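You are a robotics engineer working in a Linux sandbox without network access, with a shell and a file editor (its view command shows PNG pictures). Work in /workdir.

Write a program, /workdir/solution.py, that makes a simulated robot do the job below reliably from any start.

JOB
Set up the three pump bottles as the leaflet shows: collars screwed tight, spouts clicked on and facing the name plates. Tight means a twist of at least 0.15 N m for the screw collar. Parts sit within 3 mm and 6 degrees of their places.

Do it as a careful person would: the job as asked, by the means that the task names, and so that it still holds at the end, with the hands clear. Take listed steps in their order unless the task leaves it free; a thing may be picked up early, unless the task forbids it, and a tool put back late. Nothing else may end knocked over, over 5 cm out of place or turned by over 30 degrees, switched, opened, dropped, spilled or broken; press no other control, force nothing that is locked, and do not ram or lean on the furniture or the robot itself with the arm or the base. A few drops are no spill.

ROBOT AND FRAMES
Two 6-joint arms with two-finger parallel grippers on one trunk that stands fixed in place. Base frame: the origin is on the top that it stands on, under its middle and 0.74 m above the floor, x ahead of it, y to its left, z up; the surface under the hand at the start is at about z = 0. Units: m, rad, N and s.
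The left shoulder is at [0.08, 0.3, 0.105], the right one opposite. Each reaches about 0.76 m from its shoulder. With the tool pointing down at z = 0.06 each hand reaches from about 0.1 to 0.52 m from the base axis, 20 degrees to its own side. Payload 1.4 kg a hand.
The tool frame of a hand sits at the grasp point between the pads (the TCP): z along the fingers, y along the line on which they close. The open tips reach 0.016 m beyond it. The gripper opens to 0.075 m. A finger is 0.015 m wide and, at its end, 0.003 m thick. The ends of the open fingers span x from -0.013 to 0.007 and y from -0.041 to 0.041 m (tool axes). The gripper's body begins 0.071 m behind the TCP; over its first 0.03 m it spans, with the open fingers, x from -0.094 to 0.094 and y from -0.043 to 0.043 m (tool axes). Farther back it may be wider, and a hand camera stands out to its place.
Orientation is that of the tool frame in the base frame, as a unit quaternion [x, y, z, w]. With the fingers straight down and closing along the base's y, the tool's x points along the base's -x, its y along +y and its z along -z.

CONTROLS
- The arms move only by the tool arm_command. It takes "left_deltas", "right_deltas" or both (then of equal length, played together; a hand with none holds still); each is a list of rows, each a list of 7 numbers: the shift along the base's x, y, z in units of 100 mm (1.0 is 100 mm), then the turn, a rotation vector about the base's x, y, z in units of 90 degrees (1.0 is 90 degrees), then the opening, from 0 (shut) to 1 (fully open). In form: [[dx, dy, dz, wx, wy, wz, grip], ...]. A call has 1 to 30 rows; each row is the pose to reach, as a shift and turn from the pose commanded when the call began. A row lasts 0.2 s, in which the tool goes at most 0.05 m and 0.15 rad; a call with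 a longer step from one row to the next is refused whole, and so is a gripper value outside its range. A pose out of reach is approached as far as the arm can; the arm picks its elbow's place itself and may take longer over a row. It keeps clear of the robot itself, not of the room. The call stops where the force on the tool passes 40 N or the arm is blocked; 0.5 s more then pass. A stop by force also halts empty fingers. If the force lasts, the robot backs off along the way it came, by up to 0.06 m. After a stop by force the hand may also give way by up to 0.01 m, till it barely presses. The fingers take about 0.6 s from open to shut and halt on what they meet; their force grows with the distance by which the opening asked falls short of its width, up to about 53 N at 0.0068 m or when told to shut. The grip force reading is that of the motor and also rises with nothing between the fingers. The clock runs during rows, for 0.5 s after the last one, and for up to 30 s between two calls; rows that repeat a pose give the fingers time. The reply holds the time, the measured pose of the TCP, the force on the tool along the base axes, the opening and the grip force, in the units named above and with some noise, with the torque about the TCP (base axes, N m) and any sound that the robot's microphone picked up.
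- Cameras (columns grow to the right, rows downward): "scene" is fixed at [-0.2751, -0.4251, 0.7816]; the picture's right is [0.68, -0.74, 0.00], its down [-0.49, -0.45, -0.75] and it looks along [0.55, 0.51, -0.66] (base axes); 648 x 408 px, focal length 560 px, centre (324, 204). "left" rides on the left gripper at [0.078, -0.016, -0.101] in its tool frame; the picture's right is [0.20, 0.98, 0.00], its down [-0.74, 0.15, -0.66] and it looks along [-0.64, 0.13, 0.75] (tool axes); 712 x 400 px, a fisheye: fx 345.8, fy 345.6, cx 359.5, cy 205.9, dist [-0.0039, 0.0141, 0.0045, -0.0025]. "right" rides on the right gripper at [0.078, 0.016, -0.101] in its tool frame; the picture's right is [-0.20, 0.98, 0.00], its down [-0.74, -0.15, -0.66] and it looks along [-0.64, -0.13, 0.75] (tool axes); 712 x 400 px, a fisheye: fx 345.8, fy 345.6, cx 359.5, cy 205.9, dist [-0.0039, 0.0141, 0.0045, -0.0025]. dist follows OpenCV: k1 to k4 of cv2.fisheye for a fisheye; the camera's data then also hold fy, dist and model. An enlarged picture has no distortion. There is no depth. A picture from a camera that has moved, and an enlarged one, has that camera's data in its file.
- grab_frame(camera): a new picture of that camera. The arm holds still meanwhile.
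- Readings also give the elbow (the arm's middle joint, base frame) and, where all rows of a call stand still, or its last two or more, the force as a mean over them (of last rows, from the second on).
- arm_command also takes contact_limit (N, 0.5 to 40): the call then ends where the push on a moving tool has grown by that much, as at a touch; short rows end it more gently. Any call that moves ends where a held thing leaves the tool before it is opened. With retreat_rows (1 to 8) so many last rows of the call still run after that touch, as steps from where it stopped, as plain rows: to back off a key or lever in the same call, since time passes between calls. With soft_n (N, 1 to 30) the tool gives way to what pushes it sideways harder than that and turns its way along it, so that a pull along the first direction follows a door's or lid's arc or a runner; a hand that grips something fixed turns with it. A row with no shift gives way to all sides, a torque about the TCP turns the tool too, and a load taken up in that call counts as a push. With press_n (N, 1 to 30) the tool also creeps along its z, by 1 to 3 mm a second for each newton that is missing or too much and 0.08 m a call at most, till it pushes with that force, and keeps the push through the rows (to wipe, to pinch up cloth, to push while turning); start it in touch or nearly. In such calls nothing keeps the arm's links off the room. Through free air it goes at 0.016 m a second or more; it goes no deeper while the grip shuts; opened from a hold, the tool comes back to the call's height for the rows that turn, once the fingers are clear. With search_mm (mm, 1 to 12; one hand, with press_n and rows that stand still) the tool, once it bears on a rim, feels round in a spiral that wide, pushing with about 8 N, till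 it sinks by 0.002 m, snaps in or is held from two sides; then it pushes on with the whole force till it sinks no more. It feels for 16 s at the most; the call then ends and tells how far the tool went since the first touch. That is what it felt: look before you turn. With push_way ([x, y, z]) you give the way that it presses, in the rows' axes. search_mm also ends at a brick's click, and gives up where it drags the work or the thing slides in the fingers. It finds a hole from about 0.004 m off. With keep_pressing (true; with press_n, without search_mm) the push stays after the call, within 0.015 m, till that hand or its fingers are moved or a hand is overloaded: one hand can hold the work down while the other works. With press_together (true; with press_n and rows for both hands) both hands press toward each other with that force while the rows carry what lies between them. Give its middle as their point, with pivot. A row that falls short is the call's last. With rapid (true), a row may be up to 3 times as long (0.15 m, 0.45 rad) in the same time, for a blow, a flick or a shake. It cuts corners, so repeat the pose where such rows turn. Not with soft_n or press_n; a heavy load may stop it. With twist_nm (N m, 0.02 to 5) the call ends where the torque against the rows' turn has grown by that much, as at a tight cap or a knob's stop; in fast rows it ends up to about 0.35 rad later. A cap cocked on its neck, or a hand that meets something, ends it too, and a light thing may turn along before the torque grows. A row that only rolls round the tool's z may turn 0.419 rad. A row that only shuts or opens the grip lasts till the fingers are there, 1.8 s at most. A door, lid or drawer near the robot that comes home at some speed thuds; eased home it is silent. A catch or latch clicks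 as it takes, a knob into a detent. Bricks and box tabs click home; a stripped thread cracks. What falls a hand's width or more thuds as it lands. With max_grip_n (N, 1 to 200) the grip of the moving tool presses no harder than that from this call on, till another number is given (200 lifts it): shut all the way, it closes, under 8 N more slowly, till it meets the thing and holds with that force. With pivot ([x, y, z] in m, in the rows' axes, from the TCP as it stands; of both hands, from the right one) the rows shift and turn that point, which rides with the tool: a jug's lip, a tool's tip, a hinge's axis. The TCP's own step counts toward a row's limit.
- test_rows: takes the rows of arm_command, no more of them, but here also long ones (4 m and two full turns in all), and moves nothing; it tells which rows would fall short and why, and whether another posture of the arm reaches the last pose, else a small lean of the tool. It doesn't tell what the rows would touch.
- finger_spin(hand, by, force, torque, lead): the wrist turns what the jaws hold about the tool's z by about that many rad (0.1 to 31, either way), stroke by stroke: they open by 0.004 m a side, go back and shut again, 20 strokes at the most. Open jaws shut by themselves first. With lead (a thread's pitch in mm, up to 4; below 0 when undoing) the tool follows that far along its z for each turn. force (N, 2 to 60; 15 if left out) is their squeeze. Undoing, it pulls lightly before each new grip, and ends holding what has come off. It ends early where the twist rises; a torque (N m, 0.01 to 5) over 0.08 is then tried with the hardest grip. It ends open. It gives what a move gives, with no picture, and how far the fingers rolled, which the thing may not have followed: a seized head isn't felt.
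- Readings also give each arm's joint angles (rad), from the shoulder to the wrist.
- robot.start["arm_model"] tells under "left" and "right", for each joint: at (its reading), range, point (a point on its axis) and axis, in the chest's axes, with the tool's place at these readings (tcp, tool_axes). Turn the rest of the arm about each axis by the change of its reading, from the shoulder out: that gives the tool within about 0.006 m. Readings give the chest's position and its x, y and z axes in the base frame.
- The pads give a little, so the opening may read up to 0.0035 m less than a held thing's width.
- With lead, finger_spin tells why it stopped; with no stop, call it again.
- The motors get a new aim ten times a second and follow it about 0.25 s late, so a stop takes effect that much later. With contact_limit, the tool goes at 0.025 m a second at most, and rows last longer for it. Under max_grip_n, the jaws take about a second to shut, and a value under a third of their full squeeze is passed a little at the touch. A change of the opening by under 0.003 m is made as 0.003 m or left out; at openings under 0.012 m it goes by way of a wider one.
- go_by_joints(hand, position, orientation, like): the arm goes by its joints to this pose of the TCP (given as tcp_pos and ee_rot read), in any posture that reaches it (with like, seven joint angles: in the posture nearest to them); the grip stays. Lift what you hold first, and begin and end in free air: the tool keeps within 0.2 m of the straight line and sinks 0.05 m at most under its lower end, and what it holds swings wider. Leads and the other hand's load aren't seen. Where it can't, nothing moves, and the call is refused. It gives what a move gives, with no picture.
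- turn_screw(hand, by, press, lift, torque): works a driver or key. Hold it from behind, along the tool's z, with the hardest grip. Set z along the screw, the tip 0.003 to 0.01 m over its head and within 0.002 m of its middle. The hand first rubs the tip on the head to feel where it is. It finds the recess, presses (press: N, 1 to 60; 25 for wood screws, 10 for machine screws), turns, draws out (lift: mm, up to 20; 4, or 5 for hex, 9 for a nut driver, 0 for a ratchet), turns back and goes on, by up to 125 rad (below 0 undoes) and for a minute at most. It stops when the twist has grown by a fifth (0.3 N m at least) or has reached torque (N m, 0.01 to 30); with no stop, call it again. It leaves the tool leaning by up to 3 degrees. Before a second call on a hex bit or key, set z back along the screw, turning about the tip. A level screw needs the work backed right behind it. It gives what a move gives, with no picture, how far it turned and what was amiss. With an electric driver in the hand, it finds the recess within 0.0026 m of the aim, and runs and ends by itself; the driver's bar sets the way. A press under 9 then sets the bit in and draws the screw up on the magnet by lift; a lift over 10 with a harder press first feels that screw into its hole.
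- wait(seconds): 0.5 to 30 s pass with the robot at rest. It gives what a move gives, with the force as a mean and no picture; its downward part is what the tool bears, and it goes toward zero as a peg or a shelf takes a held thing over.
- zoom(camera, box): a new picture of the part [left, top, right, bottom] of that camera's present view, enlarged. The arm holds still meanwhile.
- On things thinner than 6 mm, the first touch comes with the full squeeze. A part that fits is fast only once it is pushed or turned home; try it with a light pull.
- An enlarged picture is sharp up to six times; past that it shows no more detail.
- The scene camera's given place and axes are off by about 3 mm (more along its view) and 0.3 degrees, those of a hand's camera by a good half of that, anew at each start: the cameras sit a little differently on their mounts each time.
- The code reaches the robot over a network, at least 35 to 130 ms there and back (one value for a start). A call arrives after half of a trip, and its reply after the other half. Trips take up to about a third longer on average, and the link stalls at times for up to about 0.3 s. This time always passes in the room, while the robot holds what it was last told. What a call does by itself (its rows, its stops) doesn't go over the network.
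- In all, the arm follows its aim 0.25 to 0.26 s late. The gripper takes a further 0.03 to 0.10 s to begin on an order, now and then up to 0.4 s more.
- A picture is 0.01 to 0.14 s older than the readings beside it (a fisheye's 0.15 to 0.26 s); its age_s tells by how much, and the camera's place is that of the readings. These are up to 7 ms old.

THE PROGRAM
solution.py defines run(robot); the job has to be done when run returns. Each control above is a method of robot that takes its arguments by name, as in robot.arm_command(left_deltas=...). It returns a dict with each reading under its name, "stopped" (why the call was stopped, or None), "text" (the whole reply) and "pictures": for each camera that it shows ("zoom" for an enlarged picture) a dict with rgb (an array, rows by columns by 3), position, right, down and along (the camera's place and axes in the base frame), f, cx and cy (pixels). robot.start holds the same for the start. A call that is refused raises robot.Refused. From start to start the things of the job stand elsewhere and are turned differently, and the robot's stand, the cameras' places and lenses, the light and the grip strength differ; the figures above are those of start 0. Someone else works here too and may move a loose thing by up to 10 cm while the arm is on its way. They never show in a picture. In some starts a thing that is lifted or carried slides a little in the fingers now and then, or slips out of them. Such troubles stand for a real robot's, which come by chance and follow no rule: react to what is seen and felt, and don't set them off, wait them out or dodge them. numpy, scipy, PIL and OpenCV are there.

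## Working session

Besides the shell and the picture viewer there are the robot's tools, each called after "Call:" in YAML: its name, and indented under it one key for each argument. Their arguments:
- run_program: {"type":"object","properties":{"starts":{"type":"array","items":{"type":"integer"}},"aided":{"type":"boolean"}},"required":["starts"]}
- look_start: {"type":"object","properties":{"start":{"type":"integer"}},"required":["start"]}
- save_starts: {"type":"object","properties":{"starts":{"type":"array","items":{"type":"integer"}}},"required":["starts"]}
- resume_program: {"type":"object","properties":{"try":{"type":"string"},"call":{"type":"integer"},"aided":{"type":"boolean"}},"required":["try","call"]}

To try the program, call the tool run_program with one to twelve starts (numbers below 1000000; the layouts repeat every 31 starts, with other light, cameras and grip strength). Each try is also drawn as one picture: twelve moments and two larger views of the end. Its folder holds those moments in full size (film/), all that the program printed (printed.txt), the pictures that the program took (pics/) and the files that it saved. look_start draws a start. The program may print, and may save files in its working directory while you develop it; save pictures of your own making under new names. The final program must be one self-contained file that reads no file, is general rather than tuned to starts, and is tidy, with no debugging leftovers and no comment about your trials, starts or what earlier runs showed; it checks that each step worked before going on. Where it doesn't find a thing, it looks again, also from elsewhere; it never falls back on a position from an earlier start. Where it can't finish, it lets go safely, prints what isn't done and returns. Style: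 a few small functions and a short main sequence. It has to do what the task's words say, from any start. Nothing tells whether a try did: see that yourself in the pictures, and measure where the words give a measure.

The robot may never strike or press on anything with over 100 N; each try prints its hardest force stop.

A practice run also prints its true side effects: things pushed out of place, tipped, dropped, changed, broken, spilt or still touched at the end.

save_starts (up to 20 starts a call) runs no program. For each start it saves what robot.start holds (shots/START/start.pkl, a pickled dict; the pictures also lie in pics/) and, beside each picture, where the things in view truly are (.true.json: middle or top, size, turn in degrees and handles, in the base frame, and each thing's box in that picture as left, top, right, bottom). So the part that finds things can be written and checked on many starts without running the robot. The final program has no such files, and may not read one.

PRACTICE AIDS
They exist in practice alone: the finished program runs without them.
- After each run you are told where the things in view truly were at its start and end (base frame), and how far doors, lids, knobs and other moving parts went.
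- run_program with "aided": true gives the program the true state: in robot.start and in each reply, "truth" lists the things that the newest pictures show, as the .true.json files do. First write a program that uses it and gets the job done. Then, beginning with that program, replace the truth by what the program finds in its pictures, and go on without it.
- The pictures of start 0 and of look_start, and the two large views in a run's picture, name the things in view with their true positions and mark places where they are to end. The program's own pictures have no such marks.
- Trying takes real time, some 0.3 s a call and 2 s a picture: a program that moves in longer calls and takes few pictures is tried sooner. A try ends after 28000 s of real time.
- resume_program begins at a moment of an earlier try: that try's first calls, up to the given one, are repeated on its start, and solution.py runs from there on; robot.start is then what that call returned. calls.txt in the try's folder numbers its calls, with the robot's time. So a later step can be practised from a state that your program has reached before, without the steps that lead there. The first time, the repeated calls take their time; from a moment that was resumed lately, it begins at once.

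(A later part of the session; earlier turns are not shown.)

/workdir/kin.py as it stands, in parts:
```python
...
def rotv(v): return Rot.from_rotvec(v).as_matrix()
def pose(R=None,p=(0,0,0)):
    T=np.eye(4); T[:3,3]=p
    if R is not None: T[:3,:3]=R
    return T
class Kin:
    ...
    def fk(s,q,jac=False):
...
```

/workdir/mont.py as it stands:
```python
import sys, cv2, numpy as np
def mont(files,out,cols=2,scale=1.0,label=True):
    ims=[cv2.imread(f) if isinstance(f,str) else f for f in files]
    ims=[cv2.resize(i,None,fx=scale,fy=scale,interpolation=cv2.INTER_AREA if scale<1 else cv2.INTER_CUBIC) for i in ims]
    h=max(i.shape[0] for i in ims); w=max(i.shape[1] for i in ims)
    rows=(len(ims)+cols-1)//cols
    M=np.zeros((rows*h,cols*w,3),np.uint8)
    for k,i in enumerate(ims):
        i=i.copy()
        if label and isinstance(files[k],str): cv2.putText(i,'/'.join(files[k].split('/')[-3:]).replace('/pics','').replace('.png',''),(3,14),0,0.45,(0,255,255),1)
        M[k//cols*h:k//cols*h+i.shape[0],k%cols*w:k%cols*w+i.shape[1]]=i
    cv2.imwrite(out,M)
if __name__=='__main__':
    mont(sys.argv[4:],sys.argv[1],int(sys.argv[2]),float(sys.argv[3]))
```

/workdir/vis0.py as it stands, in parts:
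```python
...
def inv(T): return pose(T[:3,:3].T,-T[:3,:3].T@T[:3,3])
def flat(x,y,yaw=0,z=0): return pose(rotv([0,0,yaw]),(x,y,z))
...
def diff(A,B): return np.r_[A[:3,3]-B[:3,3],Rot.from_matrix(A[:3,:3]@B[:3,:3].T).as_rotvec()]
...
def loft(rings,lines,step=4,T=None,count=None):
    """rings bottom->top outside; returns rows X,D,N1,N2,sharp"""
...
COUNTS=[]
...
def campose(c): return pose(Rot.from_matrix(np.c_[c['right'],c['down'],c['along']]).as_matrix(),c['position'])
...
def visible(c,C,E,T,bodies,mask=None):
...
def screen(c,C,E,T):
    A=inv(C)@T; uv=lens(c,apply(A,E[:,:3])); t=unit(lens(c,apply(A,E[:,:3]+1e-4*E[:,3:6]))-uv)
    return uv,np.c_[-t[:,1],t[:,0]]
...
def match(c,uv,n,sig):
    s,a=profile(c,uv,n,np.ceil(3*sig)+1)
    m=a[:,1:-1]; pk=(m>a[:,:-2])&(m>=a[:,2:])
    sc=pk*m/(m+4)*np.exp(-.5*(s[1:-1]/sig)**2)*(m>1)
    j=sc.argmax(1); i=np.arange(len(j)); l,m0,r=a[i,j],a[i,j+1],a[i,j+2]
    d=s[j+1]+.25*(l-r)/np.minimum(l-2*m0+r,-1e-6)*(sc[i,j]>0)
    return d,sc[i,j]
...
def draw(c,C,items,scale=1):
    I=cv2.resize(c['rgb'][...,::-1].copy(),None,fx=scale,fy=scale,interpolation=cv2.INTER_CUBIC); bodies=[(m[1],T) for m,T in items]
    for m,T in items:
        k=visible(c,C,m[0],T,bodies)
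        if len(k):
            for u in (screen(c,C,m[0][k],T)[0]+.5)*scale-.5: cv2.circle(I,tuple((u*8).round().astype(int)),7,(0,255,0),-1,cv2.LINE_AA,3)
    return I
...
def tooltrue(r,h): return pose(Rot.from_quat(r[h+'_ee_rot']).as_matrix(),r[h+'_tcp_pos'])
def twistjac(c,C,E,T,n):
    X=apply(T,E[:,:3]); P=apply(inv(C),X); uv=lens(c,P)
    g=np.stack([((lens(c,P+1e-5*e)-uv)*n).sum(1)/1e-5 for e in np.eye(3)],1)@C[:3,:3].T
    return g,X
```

View /tmp/m.png

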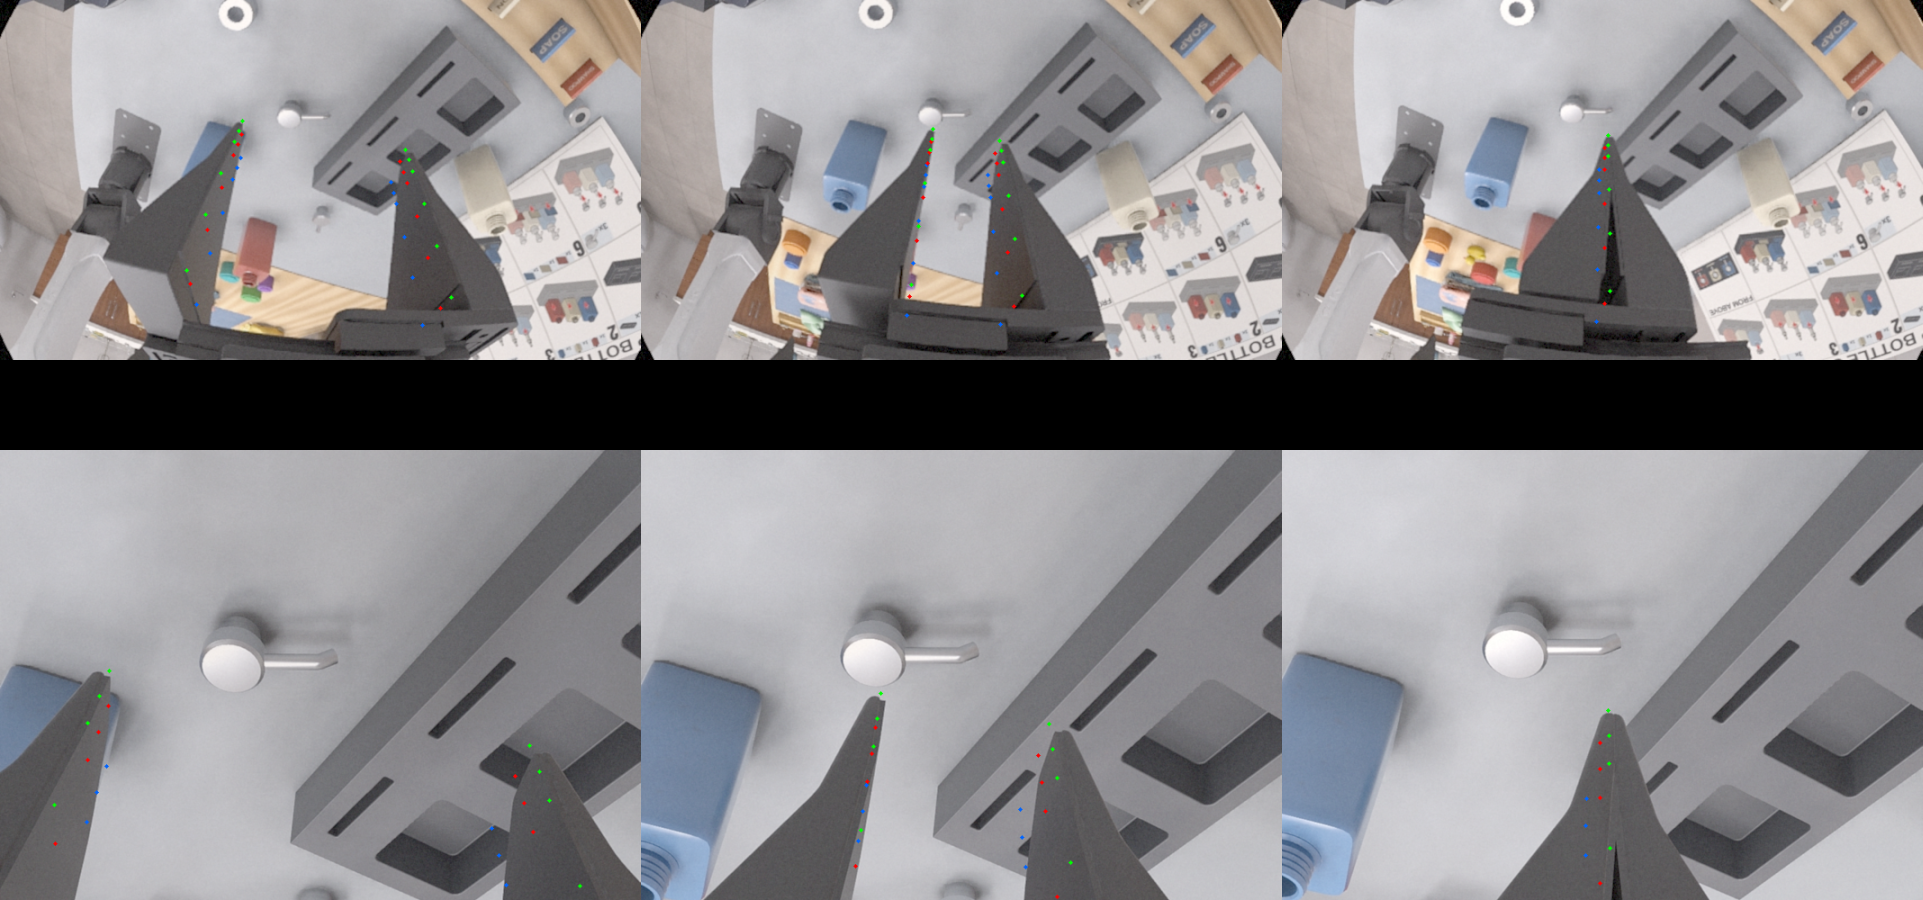

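```bash
cd /workdir; cat > fing.py <<'EOF'
import vis0
from vis0 import *
from mont import mont
P0=dict(z0=10,z1=-12,z2=-35,z3=-58,p0=3,p3=4,m0=-4,m1=-27,m2=-50,m3=-75,o0=2.5,o1=7,o2=14.5,o3=22,i0=0,i3=1)
def finger(d,count=None):
    rings=[]
    for k in (3,2,1,0):
        z=d[f'z{k}']; f=(z-d['z0'])/(d['z3']-d['z0']); xp=d['p0']+f*(d['p3']-d['p0']); yi=d['i0']+f*(d['i3']-d['i0']); xm=d[f'm{k}']; yo=d[f'o{k}']
        rings.append([[xp,yo,z],[xm,yi+(yo-yi)*(1 if k==0 else .6),z],[xm,yi,z],[xp,yi,z]])
    c=np.mean(rings[-1],0); rings.append((c+(np.array(rings[-1])-c)*.01).tolist())
    E=loft(rings,'xxo',step=1.5,count=count); E[:,12]=0
    return E
vis0.COUNTS.clear(); finger(P0); CN=list(vis0.COUNTS)
pics=[];cams={}
for s in range(20):
    st=pickle.load(open(f'shots/{s}/start.pkl','rb'))
    for h in ('left','right'):
        c=st['pictures'][h]; cams[s,h]=inv(tooltrue(st,h))@campose(c); pics.append(((s,h),c,.075))
L=pickle.load(open('runs/005_start7/log.pkl','rb'))
for e in L:
    if e['tag'] in('hz','hand'): pics.append(((7,'left'),list(e['r']['pictures'].values())[0],e['g']))
C0={k:v.copy() for k,v in cams.items()}
d=dict(P0); names=list(d); idx={k:len(names)+6*i+np.arange(6) for i,k in enumerate(cams)}; n=len(names)+6*len(cams)
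def side(E,sg): return E*[1,sg,1,1,sg,1,1,sg,1,1,sg,1,1]
for sig in [8,8,6,6,4,4,3,3,2,2,1.5,1.5,1,1,1]:
    E0=finger(d,iter(CN)); dE=[(finger({**d,k:d[k]+.01},iter(CN))-E0)[:,:3]/.01 for k in names]
    A=np.zeros((n,n)); b=np.zeros(n); res=[]
    for key,c,g in pics:
        for sg in (1,-1):
            if g<.02: continue
            E=side(E0,sg); T=flat(0,sg*g/2); C=cams[key]; k=visible(c,C,E,T,[])
            k=k[E[k,2]>-.05]
            uv,nn=screen(c,C,E[k],T); s2=sig*(2 if c['f']>500 else 1); dd,w=match(c,uv,nn,s2); G,X=twistjac(c,C,E[k],T,nn); w=w/(1+(dd/s2*1.5)**2)
            J=np.c_[np.array([(D[k]*[1,sg,1]*G).sum(1) for D in dE]).T,-np.c_[G,np.cross(X-C[:3,3],G)]]; ii=np.r_[np.arange(len(names)),idx[key]]
            A[np.ix_(ii,ii)]+=(J.T*w)@J; b[ii]+=J.T@(w*dd); res.append([(w*dd*dd).sum(),w.sum()])
    for a,k in enumerate(names): w=1e4 if k in('z2','z3','i0') else 1; A[a,a]+=w; b[a]+=w*(P0[k]-d[k])
    for k in cams: w=4/np.array([.0012]*3+[.002]*3)**2; A[idx[k],idx[k]]+=w; b[idx[k]]+=w*diff(C0[k],cams[k])
    x=np.linalg.solve(A,b)
    for a,k in enumerate(names): d[k]+=x[a]
    for k in cams: cams[k]=pose(rotv(x[idx[k]][3:])@cams[k][:3,:3],cams[k][:3,3]+x[idx[k]][:3])
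    r=np.sum(res,0)
print(np.sqrt(r[0]/r[1]),{k:round(float(v),2) for k,v in d.items()})
R=np.array([diff(cams[k],C0[k]) for k in cams])*[1e3,1e3,1e3,57.3,57.3,57.3]; print(R[::2].mean(0),R[1::2].mean(0),R.std(0)); print(R[10:12],R[14:16])
E0=finger(d,iter(CN))
mont([draw(c,cams[key],[((side(E0,sg),[]),flat(0,sg*g/2)) for sg in(1,-1)])[:440] for key,c,g in [pics[i] for i in (2,9,41,45,43,48)]],'/tmp/m.png',3,.9)
EOF
python3 fing.py
```

```text
0.27137163454325025 {'z0': 14.6, 'z1': -12.07, 'z2': -35.0, 'z3': -58.0, 'p0': 6.47, 'p3': 6.57, 'm0': -5.36, 'm1': -30.44, 'm2': -49.11, 'm3': -68.72, 'o0': 2.81, 'o1': 7.56, 'o2': 17.08, 'o3': 26.65, 'i0': -0.01, 'i3': 3.45}
[ 0.29 -0.06 -0.3   0.    0.    0.  ] [-0.44  0.05  0.28 -0.01 -0.   -0.  ] [1.51 0.88 1.33 0.04 0.02 0.02]
[[-3.63  2.06  2.53 -0.    0.02 -0.03]
 [-0.28  0.71  0.11 -0.04  0.   -0.  ]] [[-0.49 -0.45 -0.05  0.13  0.02  0.03]
 [-1.84 -0.85  0.91 -0.02 -0.02  0.01]]
```

View /tmp/m.png

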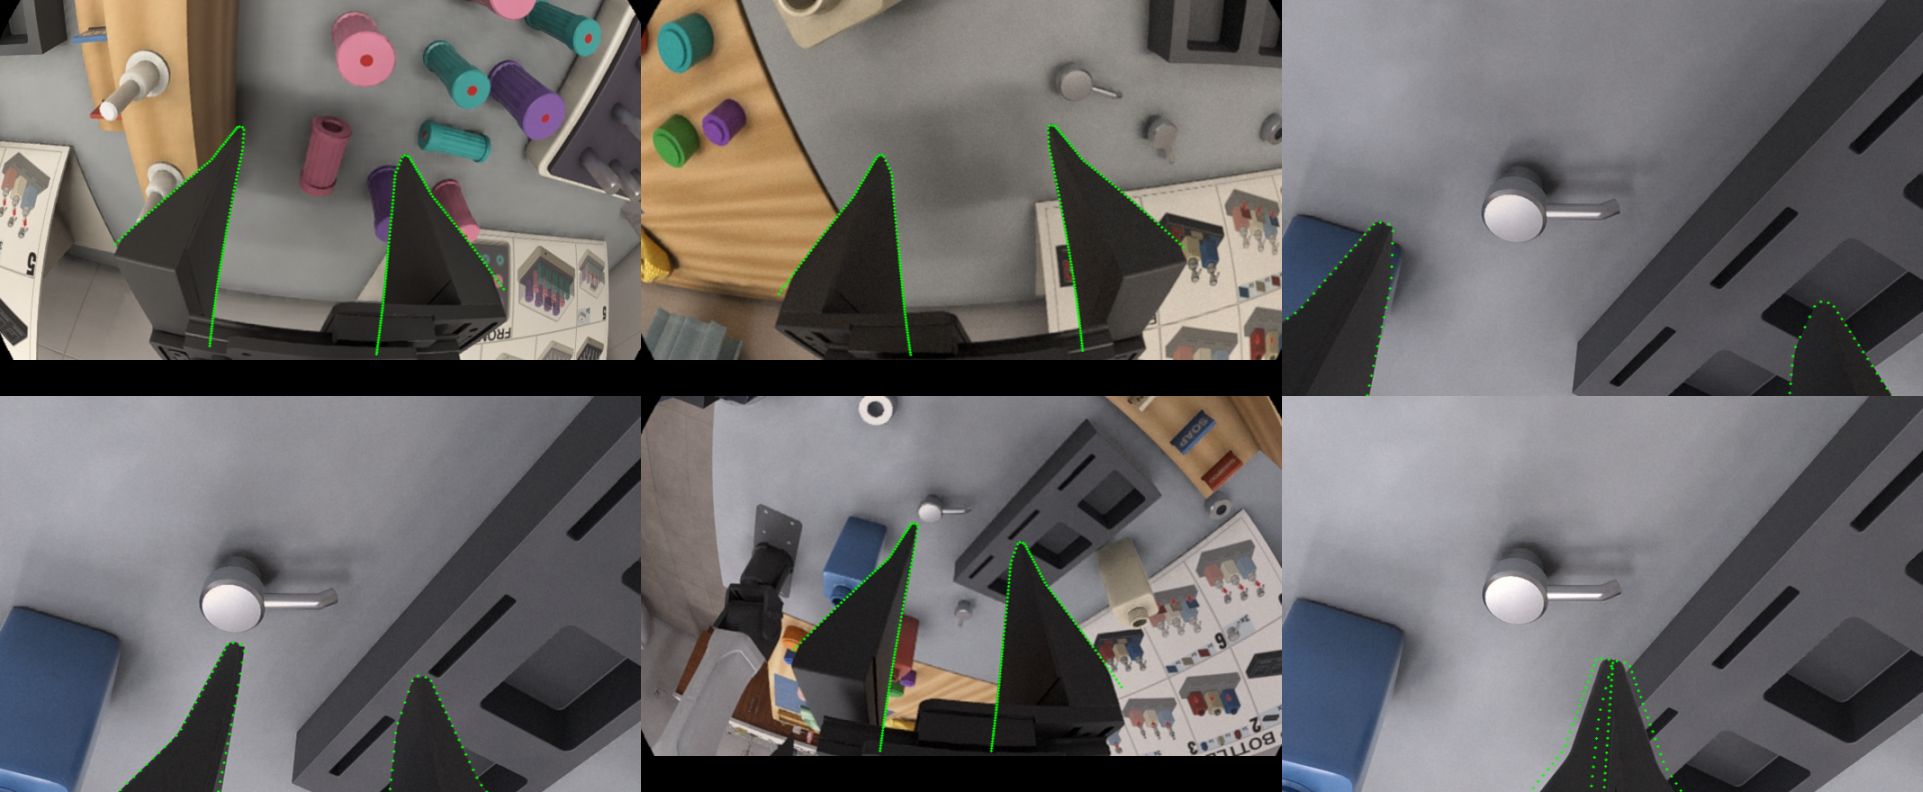

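```bash
cd /workdir; cat > arm5.py <<'EOF'
from vis0 import *
np.set_printoptions(precision=2,formatter={'float':lambda x:'%6.2f'%x})
for s in (7,5):
  H=pickle.load(open(f'runs/004_start{s}/log.pkl','rb')); st=H[0]['r']
  for h in ('left','right'):
    k=Kin(st,h); lag=[];tau=[];fe=[];big=[];prev=None
    for i,e in enumerate(H):
        if e['tag']=='rows' and e['hand']==h:
            r=H[i+1]['r'] if i+1<len(H) and H[i+1]['tag']=='pic' and 'time' in H[i+1]['r'] else e['r']
            q=np.array(r[h+'_joint angles'])[[0,1,3,4,5,6]]; T,J,_=k.fk(q,True)
            fe.append(diff(tooltrue(r,h),T)*[1e3,1e3,1e3,57.3,57.3,57.3])
            if r is not e['r'] and prev is not None: big.append((np.sign(e['qc']-prev)*(np.abs(e['qc']-prev)>.06),(e['qc']-q)*57.3))
            if r is not e['r'] or np.abs(e['qc']-prev if prev is not None else 1).max()<.03: lag.append(e['qc']-q); tau.append(J.T@np.r_[r[h+'_ft_force'],r[h+'_ft_torque']])
            prev=e['qc']
    lag=np.array(lag);tau=np.array(tau); fe=np.array(fe)
    K=[np.polyfit(lag[:,j],tau[:,j],1) for j in range(6)]; K=np.array(K)
    print(s,h,'fk err mean',fe.mean(0),'std',fe.std(0))
    print('  K',K[:,0],'b',K[:,1],'resid deg',np.abs((tau-lag*K[:,0]-K[:,1]).std(0)/K[:,0]*57.3))
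    D=np.array([b[0] for b in big]);Lg=np.array([b[1] for b in big])
    for sg in (1,-1): print('  lag',sg,np.array([Lg[D[:,j]==sg,j].mean() for j in range(6)]),np.array([Lg[D[:,j]==sg,j].std() for j in range(6)]))
print({k:v for k,v in st['pictures']['left'].items() if k!='rgb'})
EOF
python3 arm5.py 2>&1 | grep -v Warn
```

```text
7 left fk err mean [  0.07   0.18   0.08   0.00  -0.00   0.01] std [  0.23   0.24   0.26   0.06   0.06   0.08]
  K [-59.96  29.36 -122.94  65.74  -4.42 -10.29] b [  0.06   0.26   0.19   0.18   0.03  -0.05] resid deg [  0.28   1.31   0.39   0.91   2.24   1.13]
  lag 1 [  0.37   0.93   0.79   0.69   0.55   0.64] [  0.13   0.21   0.24   0.16   0.04   0.15]
  lag -1 [ -0.30  -1.16  -0.96  -0.92  -0.61  -0.63] [  0.09   0.19   0.15   0.17   0.08   0.17]
7 right fk err mean [  0.02   0.03   0.09  -0.00   0.01  -0.01] std [  0.20   0.25   0.30   0.06   0.05   0.07]
  K [-49.48  56.32 -134.55 108.58  -1.39  -4.50] b [  0.08   0.29   0.25   0.72   0.00  -0.05] resid deg [  0.38   0.50   0.34   0.57   7.31   3.13]
  lag 1 [  0.43   0.98   0.82   0.66   0.70   0.61] [  0.16   0.15   0.29   0.19   0.10   0.18]
  lag -1 [ -0.35  -0.95  -1.24  -0.70  -0.61  -0.61] [  0.07   0.28   0.28   0.13   0.15   0.17]
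5 left fk err mean [  0.02   0.03   0.00  -0.00  -0.00   0.02] std [  0.22   0.20   0.23   0.06   0.06   0.06]
  K [-54.54  24.67 -128.15  95.64  -7.87  -5.55] b [  0.06   0.36  -0.09  -0.03   0.02  -0.03] resid deg [  0.25   1.61   0.38   0.59   1.02   2.06]
  lag 1 [  0.38   0.88   0.79   0.49   0.50   0.69] [  0.09   0.17   0.22   0.13   0.13   0.16]
  lag -1 [ -0.27  -1.11  -0.87  -0.78  -0.51  -0.56] [  0.13   0.24   0.15   0.12   0.09   0.13]
5 right fk err mean [ -0.06  -0.05  -0.14  -0.02   0.01  -0.01] std [  0.24   0.27   0.30   0.08   0.06   0.06]
  K [-46.83  47.81 -146.22 100.77  -2.07  -7.59] b [  0.07   0.24   0.25   0.60   0.03  -0.05] resid deg [  0.38   0.74   0.30   0.64   4.69   1.93]
  lag 1 [  0.38   0.94   0.84   0.61   0.69   0.52] [  0.10   0.12   0.13   0.20   0.15   0.15]
  lag -1 [ -0.29  -1.03  -0.99  -0.78  -0.70  -0.46] [  0.08   0.16   0.19   0.12   0.01   0.16]
{'position': array([  0.32,   0.28,   0.21]), 'right': array([ -0.21,   0.98,  -0.01]), 'down': array([  0.74,   0.16,   0.65]), 'along': array([  0.64,   0.13,  -0.76]), 'f': 345.8, 'cx': 359.5, 'cy': 205.9, 'fy': 345.6, 'dist': array([ -0.00,   0.01,   0.00,  -0.00]), 'model': 'fisheye', 'age_s': 0.221}
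```

```bash
cd /workdir; ls -la; ls runs; cat kin.py; cat base1.py
```

```text
total 240
drwxr-xr-x  6 agent agent  4096 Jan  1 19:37 .
drwxr-xr-x 22 root  root   4096 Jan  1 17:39 ..
-rw-r--r--  1 agent agent 95479 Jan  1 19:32 arm1.pkl
-rw-r--r--  1 agent agent   874 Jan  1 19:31 arm1.py
-rw-r--r--  1 agent agent   828 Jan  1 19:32 arm2.py
-rw-r--r--  1 agent agent  1633 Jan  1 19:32 arm3.py
-rw-r--r--  1 agent agent   706 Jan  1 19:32 arm4.py
-rw-r--r--  1 agent agent  1492 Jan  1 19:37 arm5.py
-rw-r--r--  1 agent agent 37046 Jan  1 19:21 ba.pkl
-rw-r--r--  1 agent agent  4462 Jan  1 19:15 ba.py
-rw-r--r--  1 agent agent  1382 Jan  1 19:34 base1.py
-rw-r--r--  1 agent agent  3189 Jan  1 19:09 exp1.py
-rw-r--r--  1 agent agent  3129 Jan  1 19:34 exp2.py
-rw-r--r--  1 agent agent  2838 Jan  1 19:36 fing.py
-rw-r--r--  1 agent agent  2000 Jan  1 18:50 kin.py
-rw-r--r--  1 agent agent  2063 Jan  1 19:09 meas.py
-rw-r--r--  1 agent agent   815 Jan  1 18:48 mont.py
drwxr-xr-x  2 agent agent  4096 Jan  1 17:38 pics
drwxr-xr-x  8 agent agent  4096 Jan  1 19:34 runs
drwxr-xr-x 22 agent agent  4096 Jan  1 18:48 shots
-rw-r--r--  1 agent agent  6020 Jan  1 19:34 solution.py
drwxr-xr-x  3 agent agent  4096 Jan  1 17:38 start0
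-rw-r--r--  1 agent agent  1021 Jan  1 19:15 t1.py
-rw-r--r--  1 agent agent  8966 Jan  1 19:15 vis0.py
001_start0
003_start1
003_start7
004_start5
004_start7
005_start7
import numpy as np, pickle
from scipy.spatial.transform import Rotation as Rot
def rotv(v): return Rot.from_rotvec(v).as_matrix()
def pose(R=None,p=(0,0,0)):
    T=np.eye(4); T[:3,3]=p
    if R is not None: T[:3,:3]=R
    return T
class Kin:
    def __init__(s,start,hand):
        m=start['arm_model'][hand]; k=[0,1,3,4,5,6]
        c=np.array(start['chest position'])
        s.at=np.array(m['at'])[k]; s.range=np.array(m['range'])[k]
        s.pt=np.array(m['point'])[k]+c; s.ax=np.array(m['axis'])[k]; s.ax/=np.linalg.norm(s.ax,axis=1)[:,None]
        s.T0=pose(Rot.from_matrix(np.array(m['tool_axes']).T).as_matrix(),np.array(m['tcp'])+c)
    def fk(s,q,jac=False):
        T=np.eye(4); A=[];P=[]
        for i in range(6):
            A.append(T[:3,:3]@s.ax[i]); P.append(T[:3,:3]@s.pt[i]+T[:3,3])
            R=rotv(s.ax[i]*(q[i]-s.at[i])); T=T@pose(R,s.pt[i]-R@s.pt[i])
        T=T@s.T0
        if not jac: return T
        A=np.array(A);P=np.array(P)
        return T,np.vstack([np.cross(A,T[:3,3]-P).T,A.T]),P
    def ik(s,T,q=None):
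        q=(s.at if q is None else q).copy()
        for i in range(60):
            F,J,_=s.fk(q,True)
            e=np.r_[T[:3,3]-F[:3,3],Rot.from_matrix(T[:3,:3]@F[:3,:3].T).as_rotvec()]
            if np.abs(e).max()<1e-5: return q
            W=np.r_[1,1,1,.2,.2,.2]
            d=np.linalg.solve((J.T*W**2)@J+1e-5*np.eye(6),(J.T*W**2)@e)
            q=q+d*min(1,.4/np.abs(d).max())
        return None
def down(yaw): return rotv([0,0,yaw])@np.diag([-1.,1,-1])
if __name__=='__main__':
    st=pickle.load(open('shots/0/start.pkl','rb'))
    k=Kin(st,'right')
    print(k.fk(k.at))
    for z in (0.01,0.08,0.12,0.16,0.2,0.24,0.28):
        out=[]
        for r in np.arange(0.1,0.6,0.04):
            q=k.ik(pose(down(0),[0.06+r,-0.3,z]))
            out.append('  --  ' if q is None else f'{q[3]:5.2f}'+(' ' if ((q>k.range[:,0])&(q<k.range[:,1])).all() else '!'))
        print(z,*out)
    print('    ',*[f'{r:6.2f}' for r in np.arange(0.1,0.6,0.04)])
LOG=[]
def rec(tag,r,**k):
    LOG.append(dict(tag=tag,r=r,**k)); return r
def quat(R): return Rot.from_matrix(R).as_quat().tolist()
def reading(r,h): return pose(Rot.from_quat(r[h+'_ee_rot']).as_matrix(),r[h+'_tcp_pos'])
def qs(r,h): return np.array(r[h+'_joint angles'])[[0,1,3,4,5,6]]
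def tool(p,yaw,tilt): return pose(rotv([0,0,yaw])@rotv([0,-tilt,0])@np.diag([-1.,1,-1]),p)
class Arm:
    def __init__(s,robot,h):
        s.robot=robot; s.h=h; s.k=Kin(robot.start,h); s.grip=1
    def home(s,T):
        r=rec('joints',s.robot.go_by_joints(hand=s.h,position=T[:3,3].tolist(),orientation=quat(T[:3,:3])),hand=s.h,cmd=T); s.cmd=T; s.q=s.k.ik(T); return r
    def rows(s,Ts,**kw):
        rows=[[*((T[:3,3]-s.cmd[:3,3])*10),*(Rot.from_matrix(T[:3,:3]@s.cmd[:3,:3].T).as_rotvec()/(np.pi/2)),s.grip] for T in Ts]
        r=s.robot.arm_command(**{s.h+'_deltas':[[float(x) for x in w] for w in rows]},**kw); s.cmd=Ts[-1]; s.q=s.k.ik(s.cmd,s.q)
        return rec('rows',r,hand=s.h,cmd=s.cmd,qc=s.q)
    def goq(s,q):
        q0=s.q
        for n in range(2,200):
            Ts=[s.k.fk(q0+(q-q0)*(.5-.5*np.cos(np.pi*i/n))) for i in range(n+1)]
            if all(np.linalg.norm(a[:3,3]-b[:3,3])<.04 and Rot.from_matrix(a[:3,:3].T@b[:3,:3]).magnitude()<.14 for a,b in zip(Ts,Ts[1:])): break
        Ts=Ts[1:]
        for i in range(0,len(Ts),30): r=s.rows(Ts[i:i+30])
        return r
```

```bash
cd /workdir; cat vis0.py; cat arm3.py
```

```text
import numpy as np, cv2, pickle
from scipy.spatial.transform import Rotation as Rot
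from scipy.ndimage import map_coordinates
from kin import *
np.set_printoptions(precision=2,suppress=True,linewidth=170)
MM=1e-3
def unit(v): 
    v=np.asarray(v,float); return v/np.maximum(np.linalg.norm(v,axis=-1,keepdims=True),1e-12)
def apply(T,X): return X@T[:3,:3].T+T[:3,3]
def inv(T): return pose(T[:3,:3].T,-T[:3,:3].T@T[:3,3])
def flat(x,y,yaw=0,z=0): return pose(rotv([0,0,yaw]),(x,y,z))
def small(d): return pose(rotv(d[3:]),d[:3])
def diff(A,B): return np.r_[A[:3,3]-B[:3,3],Rot.from_matrix(A[:3,:3]@B[:3,:3].T).as_rotvec()]
def circle(r,z,n=40):
    a=np.arange(n)*2*np.pi/n; return np.c_[r*np.cos(a),r*np.sin(a),np.full(n,z)]
def rect(a,b,z,r=0,at=(0,0),n=4):
    P=[]
    for k,(sx,sy) in enumerate(((1,1),(-1,1),(-1,-1),(1,-1))):
        for t in (np.linspace(0,1,n+1) if r else [0]):
            P.append([at[0]+sx*(a/2-r)+r*np.cos((k+t)*np.pi/2),at[1]+sy*(b/2-r)+r*np.sin((k+t)*np.pi/2),z])
    return np.array(P)
def loft(rings,lines,step=4,T=None,count=None):
    """rings bottom->top outside; returns rows X,D,N1,N2,sharp"""
    V=np.array(rings)*MM
    if T is not None: V=apply(T,V)
    W=np.roll(V,-1,1)
    N=unit(np.cross(W[1:]-V[:-1],V[1:]-W[:-1]))
    out=[]
    def add(a,b,n1,n2,sharp):
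        n=max(1,round(np.linalg.norm(b-a)/(step*MM)))
        if count is not None: n=next(count)
        COUNTS.append(n)
        for t in (np.arange(n)+.5)/n: out.append([*(a+(b-a)*t),*unit(b-a),*n1,*n2,sharp])
    for i in range(len(V)):
        for j in range(V.shape[1]):
            if 0<i<len(V)-1 and lines[i-1]!='x': add(V[i,j],W[i,j],N[i-1,j],N[i,j],lines[i-1]=='s')
            if i<len(V)-1 and abs(N[i,j]@N[i,j-1])<.99999: add(V[i,j],V[i+1,j],N[i,j-1],N[i,j],N[i,j]@N[i,j-1]<.5)
    return np.array(out)
COUNTS=[]
def hull(P):
    from scipy.spatial import ConvexHull
    return np.unique(ConvexHull(np.vstack(P)*MM).equations.round(6),axis=0)
def block(a,b,z0,z1,at=(0,0),lines='ss',**k):
    return loft([rect(.01,.01,z0,0,at),rect(a,b,z0,0,at),rect(a,b,z1,0,at),rect(.01,.01,z1,0,at)],lines,**k)
def rim(a,b,z,r,at,**k):
    return loft([rect(a+2,b+2,z,r+1,at,2),rect(a,b,z,r,at,2),rect(a,b,z-1,r,at,2)],'s',**k)
def lathe(prof,lines,**k): return loft([circle(max(r,.01),z) for r,z in prof],lines,**k)
def solid(a,b,z0,z1,at=(0,0),r=0): return hull([rect(a,b,z0,r,at,1),rect(a,b,z1,r,at,1)])
def drum(r,z0,z1): return hull([circle(r,z0,12),circle(r,z1,12)])
DIM=dict(ta=98,tb=228,th=30,pa=52.5,px=13,pp=75,sx=-37.5,sa=5.5,sb=46.5,
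 ra=180,rb=125,rt=40,rl=18,rh=98,
 bw=50,bh=88,br=6,nr=12,nh=104,ni=8.5,
 fr=11,f0=88,f1=90,ur=6.5,uh=102,sr=4,sh=124,
 cr=15,ch=16,cc=1.5,ci=7.3,
 hr=13,h0=10,h1=22,hc=1.5,kr=9,zr=3.2,zh=17,zl=35,
 la=44,lb=4,lh=32)
def models(d,count=None):
    g=type('D',(),d); k=dict(count=count); M={}
    def sharp(E): return E[E[:,12]>0]
    M['tray']=(np.vstack([block(g.ta,g.tb,0,g.th,**k)]+[sharp(rim(g.pa,g.pa,g.th,4,(g.px,y),**k)) for y in (-g.pp,0,g.pp)]+[sharp(rim(g.sa,g.sb,g.th,1.5,(g.sx,y),**k)) for y in (-g.pp,0,g.pp)]),[solid(g.ta,g.tb,0,g.th)])
    M['rack']=(np.vstack([block(g.ra,g.rb-g.rt+3,0,g.rl,(0,-g.rt/2+1.5),step=6,**k),block(g.ra,g.rt,0,g.rh,(0,g.rb/2-g.rt/2),step=6,**k)]),[solid(g.ra+2,g.rb-g.rt,0,g.rl,(0,-g.rt/2)),solid(g.ra,g.rt,0,g.rh,(0,g.rb/2-g.rt/2))])
    w,r=g.bw,g.br
    M['bottle']=(np.vstack([loft([rect(w-6,w-6,0,r-3),rect(w-2,w-2,0,r-1),rect(w,w,1.5,r),rect(w,w,g.bh-1.5,r),rect(w-2,w-2,g.bh,r-1),rect(w-6,w-6,g.bh,r-3)],'oooo',**k),
        lathe([(g.nr,g.bh+3),(g.nr,g.nh-1),(g.nr-1,g.nh),(g.ni,g.nh),(g.ni,g.nh-.5)],'oos',**k)]),[solid(w,w,0,g.bh,r=r),drum(g.nr,g.bh,g.nh)])
    M['pump']=(lathe([(0,g.f0),(g.fr,g.f0),(g.fr,g.f1),(g.ur,g.f1),(g.ur,g.uh-1),(g.ur-1,g.uh),(g.sr,g.uh),(g.sr,g.sh-.8),(g.sr-.8,g.sh),(0,g.sh)],'ssxooxoo',step=3,**k),[drum(g.fr,g.f0,g.f1),drum(g.ur,g.f1,g.uh),drum(g.sr,g.uh,g.sh)])
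    M['collar']=(lathe([(0,0),(g.cr,0),(g.cr,g.ch-g.cc),(g.cr-g.cc,g.ch),(g.ci,g.ch),(g.ci,g.ch-.5)],'ooss',step=3,**k),[drum(g.cr,0,g.ch)])
    M['spout']=(np.vstack([lathe([(0,0),(g.kr,0),(g.kr,g.h0),(g.hr,g.h0),(g.hr,g.h1-g.hc),(g.hr-g.hc,g.h1),(0,g.h1)],'oxoos',step=3,**k),
        lathe([(g.zr,g.hr+1),(g.zr,g.zl)],'',step=2,T=pose(rotv([0,np.pi/2,0]),(0,0,g.zh*MM)),**k)]),[drum(g.kr,0,g.h0),drum(g.hr,g.h0,g.h1)])
    M['plate']=(block(g.lb,g.la,0,g.lh,step=3,**k),[solid(g.lb,g.la,0,g.lh)])
    return M
def lens(c,P):
    if 'dist' in c:
        r=np.hypot(P[:,0],P[:,1])+1e-12; t=np.arctan2(r,P[:,2]); k=c['dist']
        s=t*(1+t*t*(k[0]+t*t*(k[1]+t*t*(k[2]+t*t*k[3]))))/r
    else: s=1/np.maximum(P[:,2],1e-3)
    return np.c_[c['cx']+c['f']*P[:,0]*s,c['cy']+c.get('fy',c['f'])*P[:,1]*s]+PIX
PIX=-.5
def campose(c): return pose(Rot.from_matrix(np.c_[c['right'],c['down'],c['along']]).as_matrix(),c['position'])
def hidden(eye,X,planes,shrink=.0006):
    a=planes[:,:3]@eye+planes[:,3]+shrink; b=(X-eye)@planes[:,:3].T
    b=np.where(np.abs(b)<1e-12,1e-12,b); t=-a/b
    return np.maximum(np.where(b<0,t,0).max(1),0)<np.minimum(np.where(b>0,t,1).min(1),1)
def visible(c,C,E,T,bodies,mask=None):
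    eye=apply(inv(T),C[:3,3]); v=eye-E[:,:3]
    f1=(v*E[:,6:9]).sum(1)>0; f2=(v*E[:,9:12]).sum(1)>0
    k=np.flatnonzero(np.where(E[:,12]>0,f1|f2,f1^f2))
    X=apply(T,E[k,:3]); P=apply(inv(C),X); uv=lens(c,P); h,w=c['rgb'].shape[:2]
    ok=(P[:,2]>.02)&(uv>4).all(1)&(uv<[w-5,h-5]).all(1)
    k,X,uv=k[ok],X[ok],uv[ok]; ok=np.ones(len(k),bool)
    if mask is not None: ok&=~mask[uv[:,1].astype(int),uv[:,0].astype(int)]
    for S,B in bodies:
        I=inv(B)
        for p in S: ok&=~hidden(apply(I,C[:3,3]),apply(I,X),p)
    return k[ok]
def screen(c,C,E,T):
    A=inv(C)@T; uv=lens(c,apply(A,E[:,:3])); t=unit(lens(c,apply(A,E[:,:3]+1e-4*E[:,3:6]))-uv)
    return uv,np.c_[-t[:,1],t[:,0]]
def grads(c,s=1.0):
    if 'g' not in c:
        I=cv2.GaussianBlur(np.sqrt(c['rgb'].astype(np.float32)+4)*16,(0,0),s)
        c['g']=np.dstack([cv2.Sobel(I,-1,1,0,scale=1/8),cv2.Sobel(I,-1,0,1,scale=1/8)])
    return c['g']
def samp(G,U): 
    U=U.astype(np.float32); return np.concatenate([cv2.remap(G[...,i:i+3],U[...,0],U[...,1],cv2.INTER_LINEAR) for i in (0,3)],-1)
def profile(c,uv,n,R):
    s=np.arange(-R,R+.25,.5); t=np.c_[n[:,1],-n[:,0]]
    g=sum(samp(grads(c),uv[:,None]+s[None,:,None]*n[:,None]+j*t[:,None]) for j in (-1.5,0,1.5))/3
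    a=np.linalg.norm(g[...,:3]*n[:,None,:1]+g[...,3:]*n[:,None,1:],axis=-1)
    b=np.linalg.norm(g[...,:3]*t[:,None,:1]+g[...,3:]*t[:,None,1:],axis=-1)
    return s,np.maximum(a-b,0)
def match(c,uv,n,sig):
    s,a=profile(c,uv,n,np.ceil(3*sig)+1)
    m=a[:,1:-1]; pk=(m>a[:,:-2])&(m>=a[:,2:])
    sc=pk*m/(m+4)*np.exp(-.5*(s[1:-1]/sig)**2)*(m>1)
    j=sc.argmax(1); i=np.arange(len(j)); l,m0,r=a[i,j],a[i,j+1],a[i,j+2]
    d=s[j+1]+.25*(l-r)/np.minimum(l-2*m0+r,-1e-6)*(sc[i,j]>0)
    return d,sc[i,j]
def fingermask(c):
    if 'mask' not in c:
        I=cv2.GaussianBlur(c['rgb'],(0,0),1.5).max(2); c['mask']=cv2.dilate(cv2.morphologyEx((I<42).astype(np.uint8),cv2.MORPH_OPEN,np.ones((15,15))),np.ones((9,9)))>0
    return c['mask']
def draw(c,C,items,scale=1):
    I=cv2.resize(c['rgb'][...,::-1].copy(),None,fx=scale,fy=scale,interpolation=cv2.INTER_CUBIC); bodies=[(m[1],T) for m,T in items]
    for m,T in items:
        k=visible(c,C,m[0],T,bodies)
        if len(k):
            for u in (screen(c,C,m[0][k],T)[0]+.5)*scale-.5: cv2.circle(I,tuple((u*8).round().astype(int)),7,(0,255,0),-1,cv2.LINE_AA,3)
    return I
def coarse(c,C,items,R=40,mask=None):
    bodies=[(m[1],T) for m,T in items]; E=[]
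    for m,T in items:
        k=visible(c,C,m[0],T,bodies,mask); E.append(np.c_[apply(T,m[0][k,:3]),m[0][k,3:6]@T[:3,:3].T])
    E=np.vstack(E); G=grads(c); maps=[]
    for a in np.arange(8)*np.pi/8:
        x=np.linalg.norm(G[...,:3]*np.cos(a)+G[...,3:]*np.sin(a),axis=-1); y=np.linalg.norm(-G[...,:3]*np.sin(a)+G[...,3:]*np.cos(a),axis=-1)
        m=np.maximum(x-y,0); m=m/(m+4); m=cv2.GaussianBlur(m,(0,0),2); maps.append(m-cv2.GaussianBlur(m,(0,0),8))
    maps=np.array(maps); best=(-1,None); h,w=maps.shape[1:]
    sh=np.arange(-R,R+1,3); 
    for it in range(2):
      for roll in np.radians(np.arange(-5,5.1,1.25)):
        C2=C@small([0,0,0,0,0,roll]); uv,n=screen(c,C2,E,np.eye(4)); b=np.round(np.arctan2(n[:,1],n[:,0])/np.pi*8).astype(int)%8
        u=np.clip(uv[:,0,None,None].round().astype(int)+sh[None,None,:],0,w-1); v=np.clip(uv[:,1,None,None].round().astype(int)+sh[None,:,None],0,h-1)
        S=maps[b[:,None,None],v,u].mean(0); i,j=np.unravel_index(S.argmax(),S.shape)
        if S[i,j]>best[0]: best=(S[i,j],C2@small([0,0,0,sh[i]/c['f'],-sh[j]/c['f'],0]))
      C=best[1]; sh=np.arange(-6,7,2); best=(-1,None)
    return C
def tooltrue(r,h): return pose(Rot.from_quat(r[h+'_ee_rot']).as_matrix(),r[h+'_tcp_pos'])
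def twistjac(c,C,E,T,n):
    X=apply(T,E[:,:3]); P=apply(inv(C),X); uv=lens(c,P)
    g=np.stack([((lens(c,P+1e-5*e)-uv)*n).sum(1)/1e-5 for e in np.eye(3)],1)@C[:3,:3].T
    return g,X
from vis0 import *
from scipy.optimize import least_squares
D=pickle.load(open('arm1.pkl','rb'))
S=np.array([1e3]*3+[57.3]*3)
np.set_printoptions(precision=1,formatter={'float':lambda x:'%5.2f'%x})
def grav(k,q):
    T,J,P=k.fk(q,True); A=J[3:].T
    pts=[((P[1]+P[2])/2,1.5,1),((P[2]+P[3])/2,1.0,2),((P[3]+P[4])/2,.45,3),(P[5],.4,4),(apply(T,np.array([-.04,0,-.1])),.7,5)]
    return np.array([sum(A[j]@np.cross(p-P[j],[0,0,-9.81*m]) for p,m,l in pts if l>=j) for j in range(6)])
def model(k,e,x):
    q=e['q']+x[:6]+x[6:12]*e['g']+x[24:30]*e['fr']
    return small(x[18:24])@k.fk(q)@small(x[12:18])
if __name__=='__main__':
  for (s,h),d in D.items():
    k=Kin(pickle.load(open(f'shots/{s}/start.pkl','rb')),h)
    g=[e for e in d if e['sc'][1]>=80 and (e['sc'][3]>=65 or e['sc'][2]<20)]
    for e in d: e['g']=grav(k,e['q']); e['fr']=(e['qc']-e['q'])*57.3
    for name,sg in (('offs',[.1]*6+[1e-6]*6+[.002]*3+[.003]*3+[1e-6]*12),('grav',[.1]*6+[.02]*6+[.002]*3+[.003]*3+[1e-6]*12),('fric',[.1]*6+[.02]*6+[.002]*3+[.003]*3+[1e-6]*6+[.01]*6),('base',[.1]*6+[.02]*6+[.02]*3+[.05]*3+[.01]*3+[.05]*3+[.01]*6)):
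        sg=np.array(sg)
        f=lambda z: np.concatenate([diff(e['Tt'],model(k,e,z*sg))*S/[.5,.5,.5,.15,.15,.15] for e in g]+[z])
        r=least_squares(f,np.zeros(30),loss='soft_l1'); x=r.x*sg
        R=np.array([diff(e['Tt'],model(k,e,x))*S for e in g])
        print(s,h,name,len(g),'rms',np.sqrt((R**2).mean(0)),'off',x[:6]*57.3,'mount',x[12:18]*S)
        if name!='offs': print('        grav',x[6:12]*57.3,'fr',x[24:]*57.3,'base',x[18:24]*S)
    print(np.mean([e['g'] for e in g],0),np.std([e['g'] for e in g],0))
```

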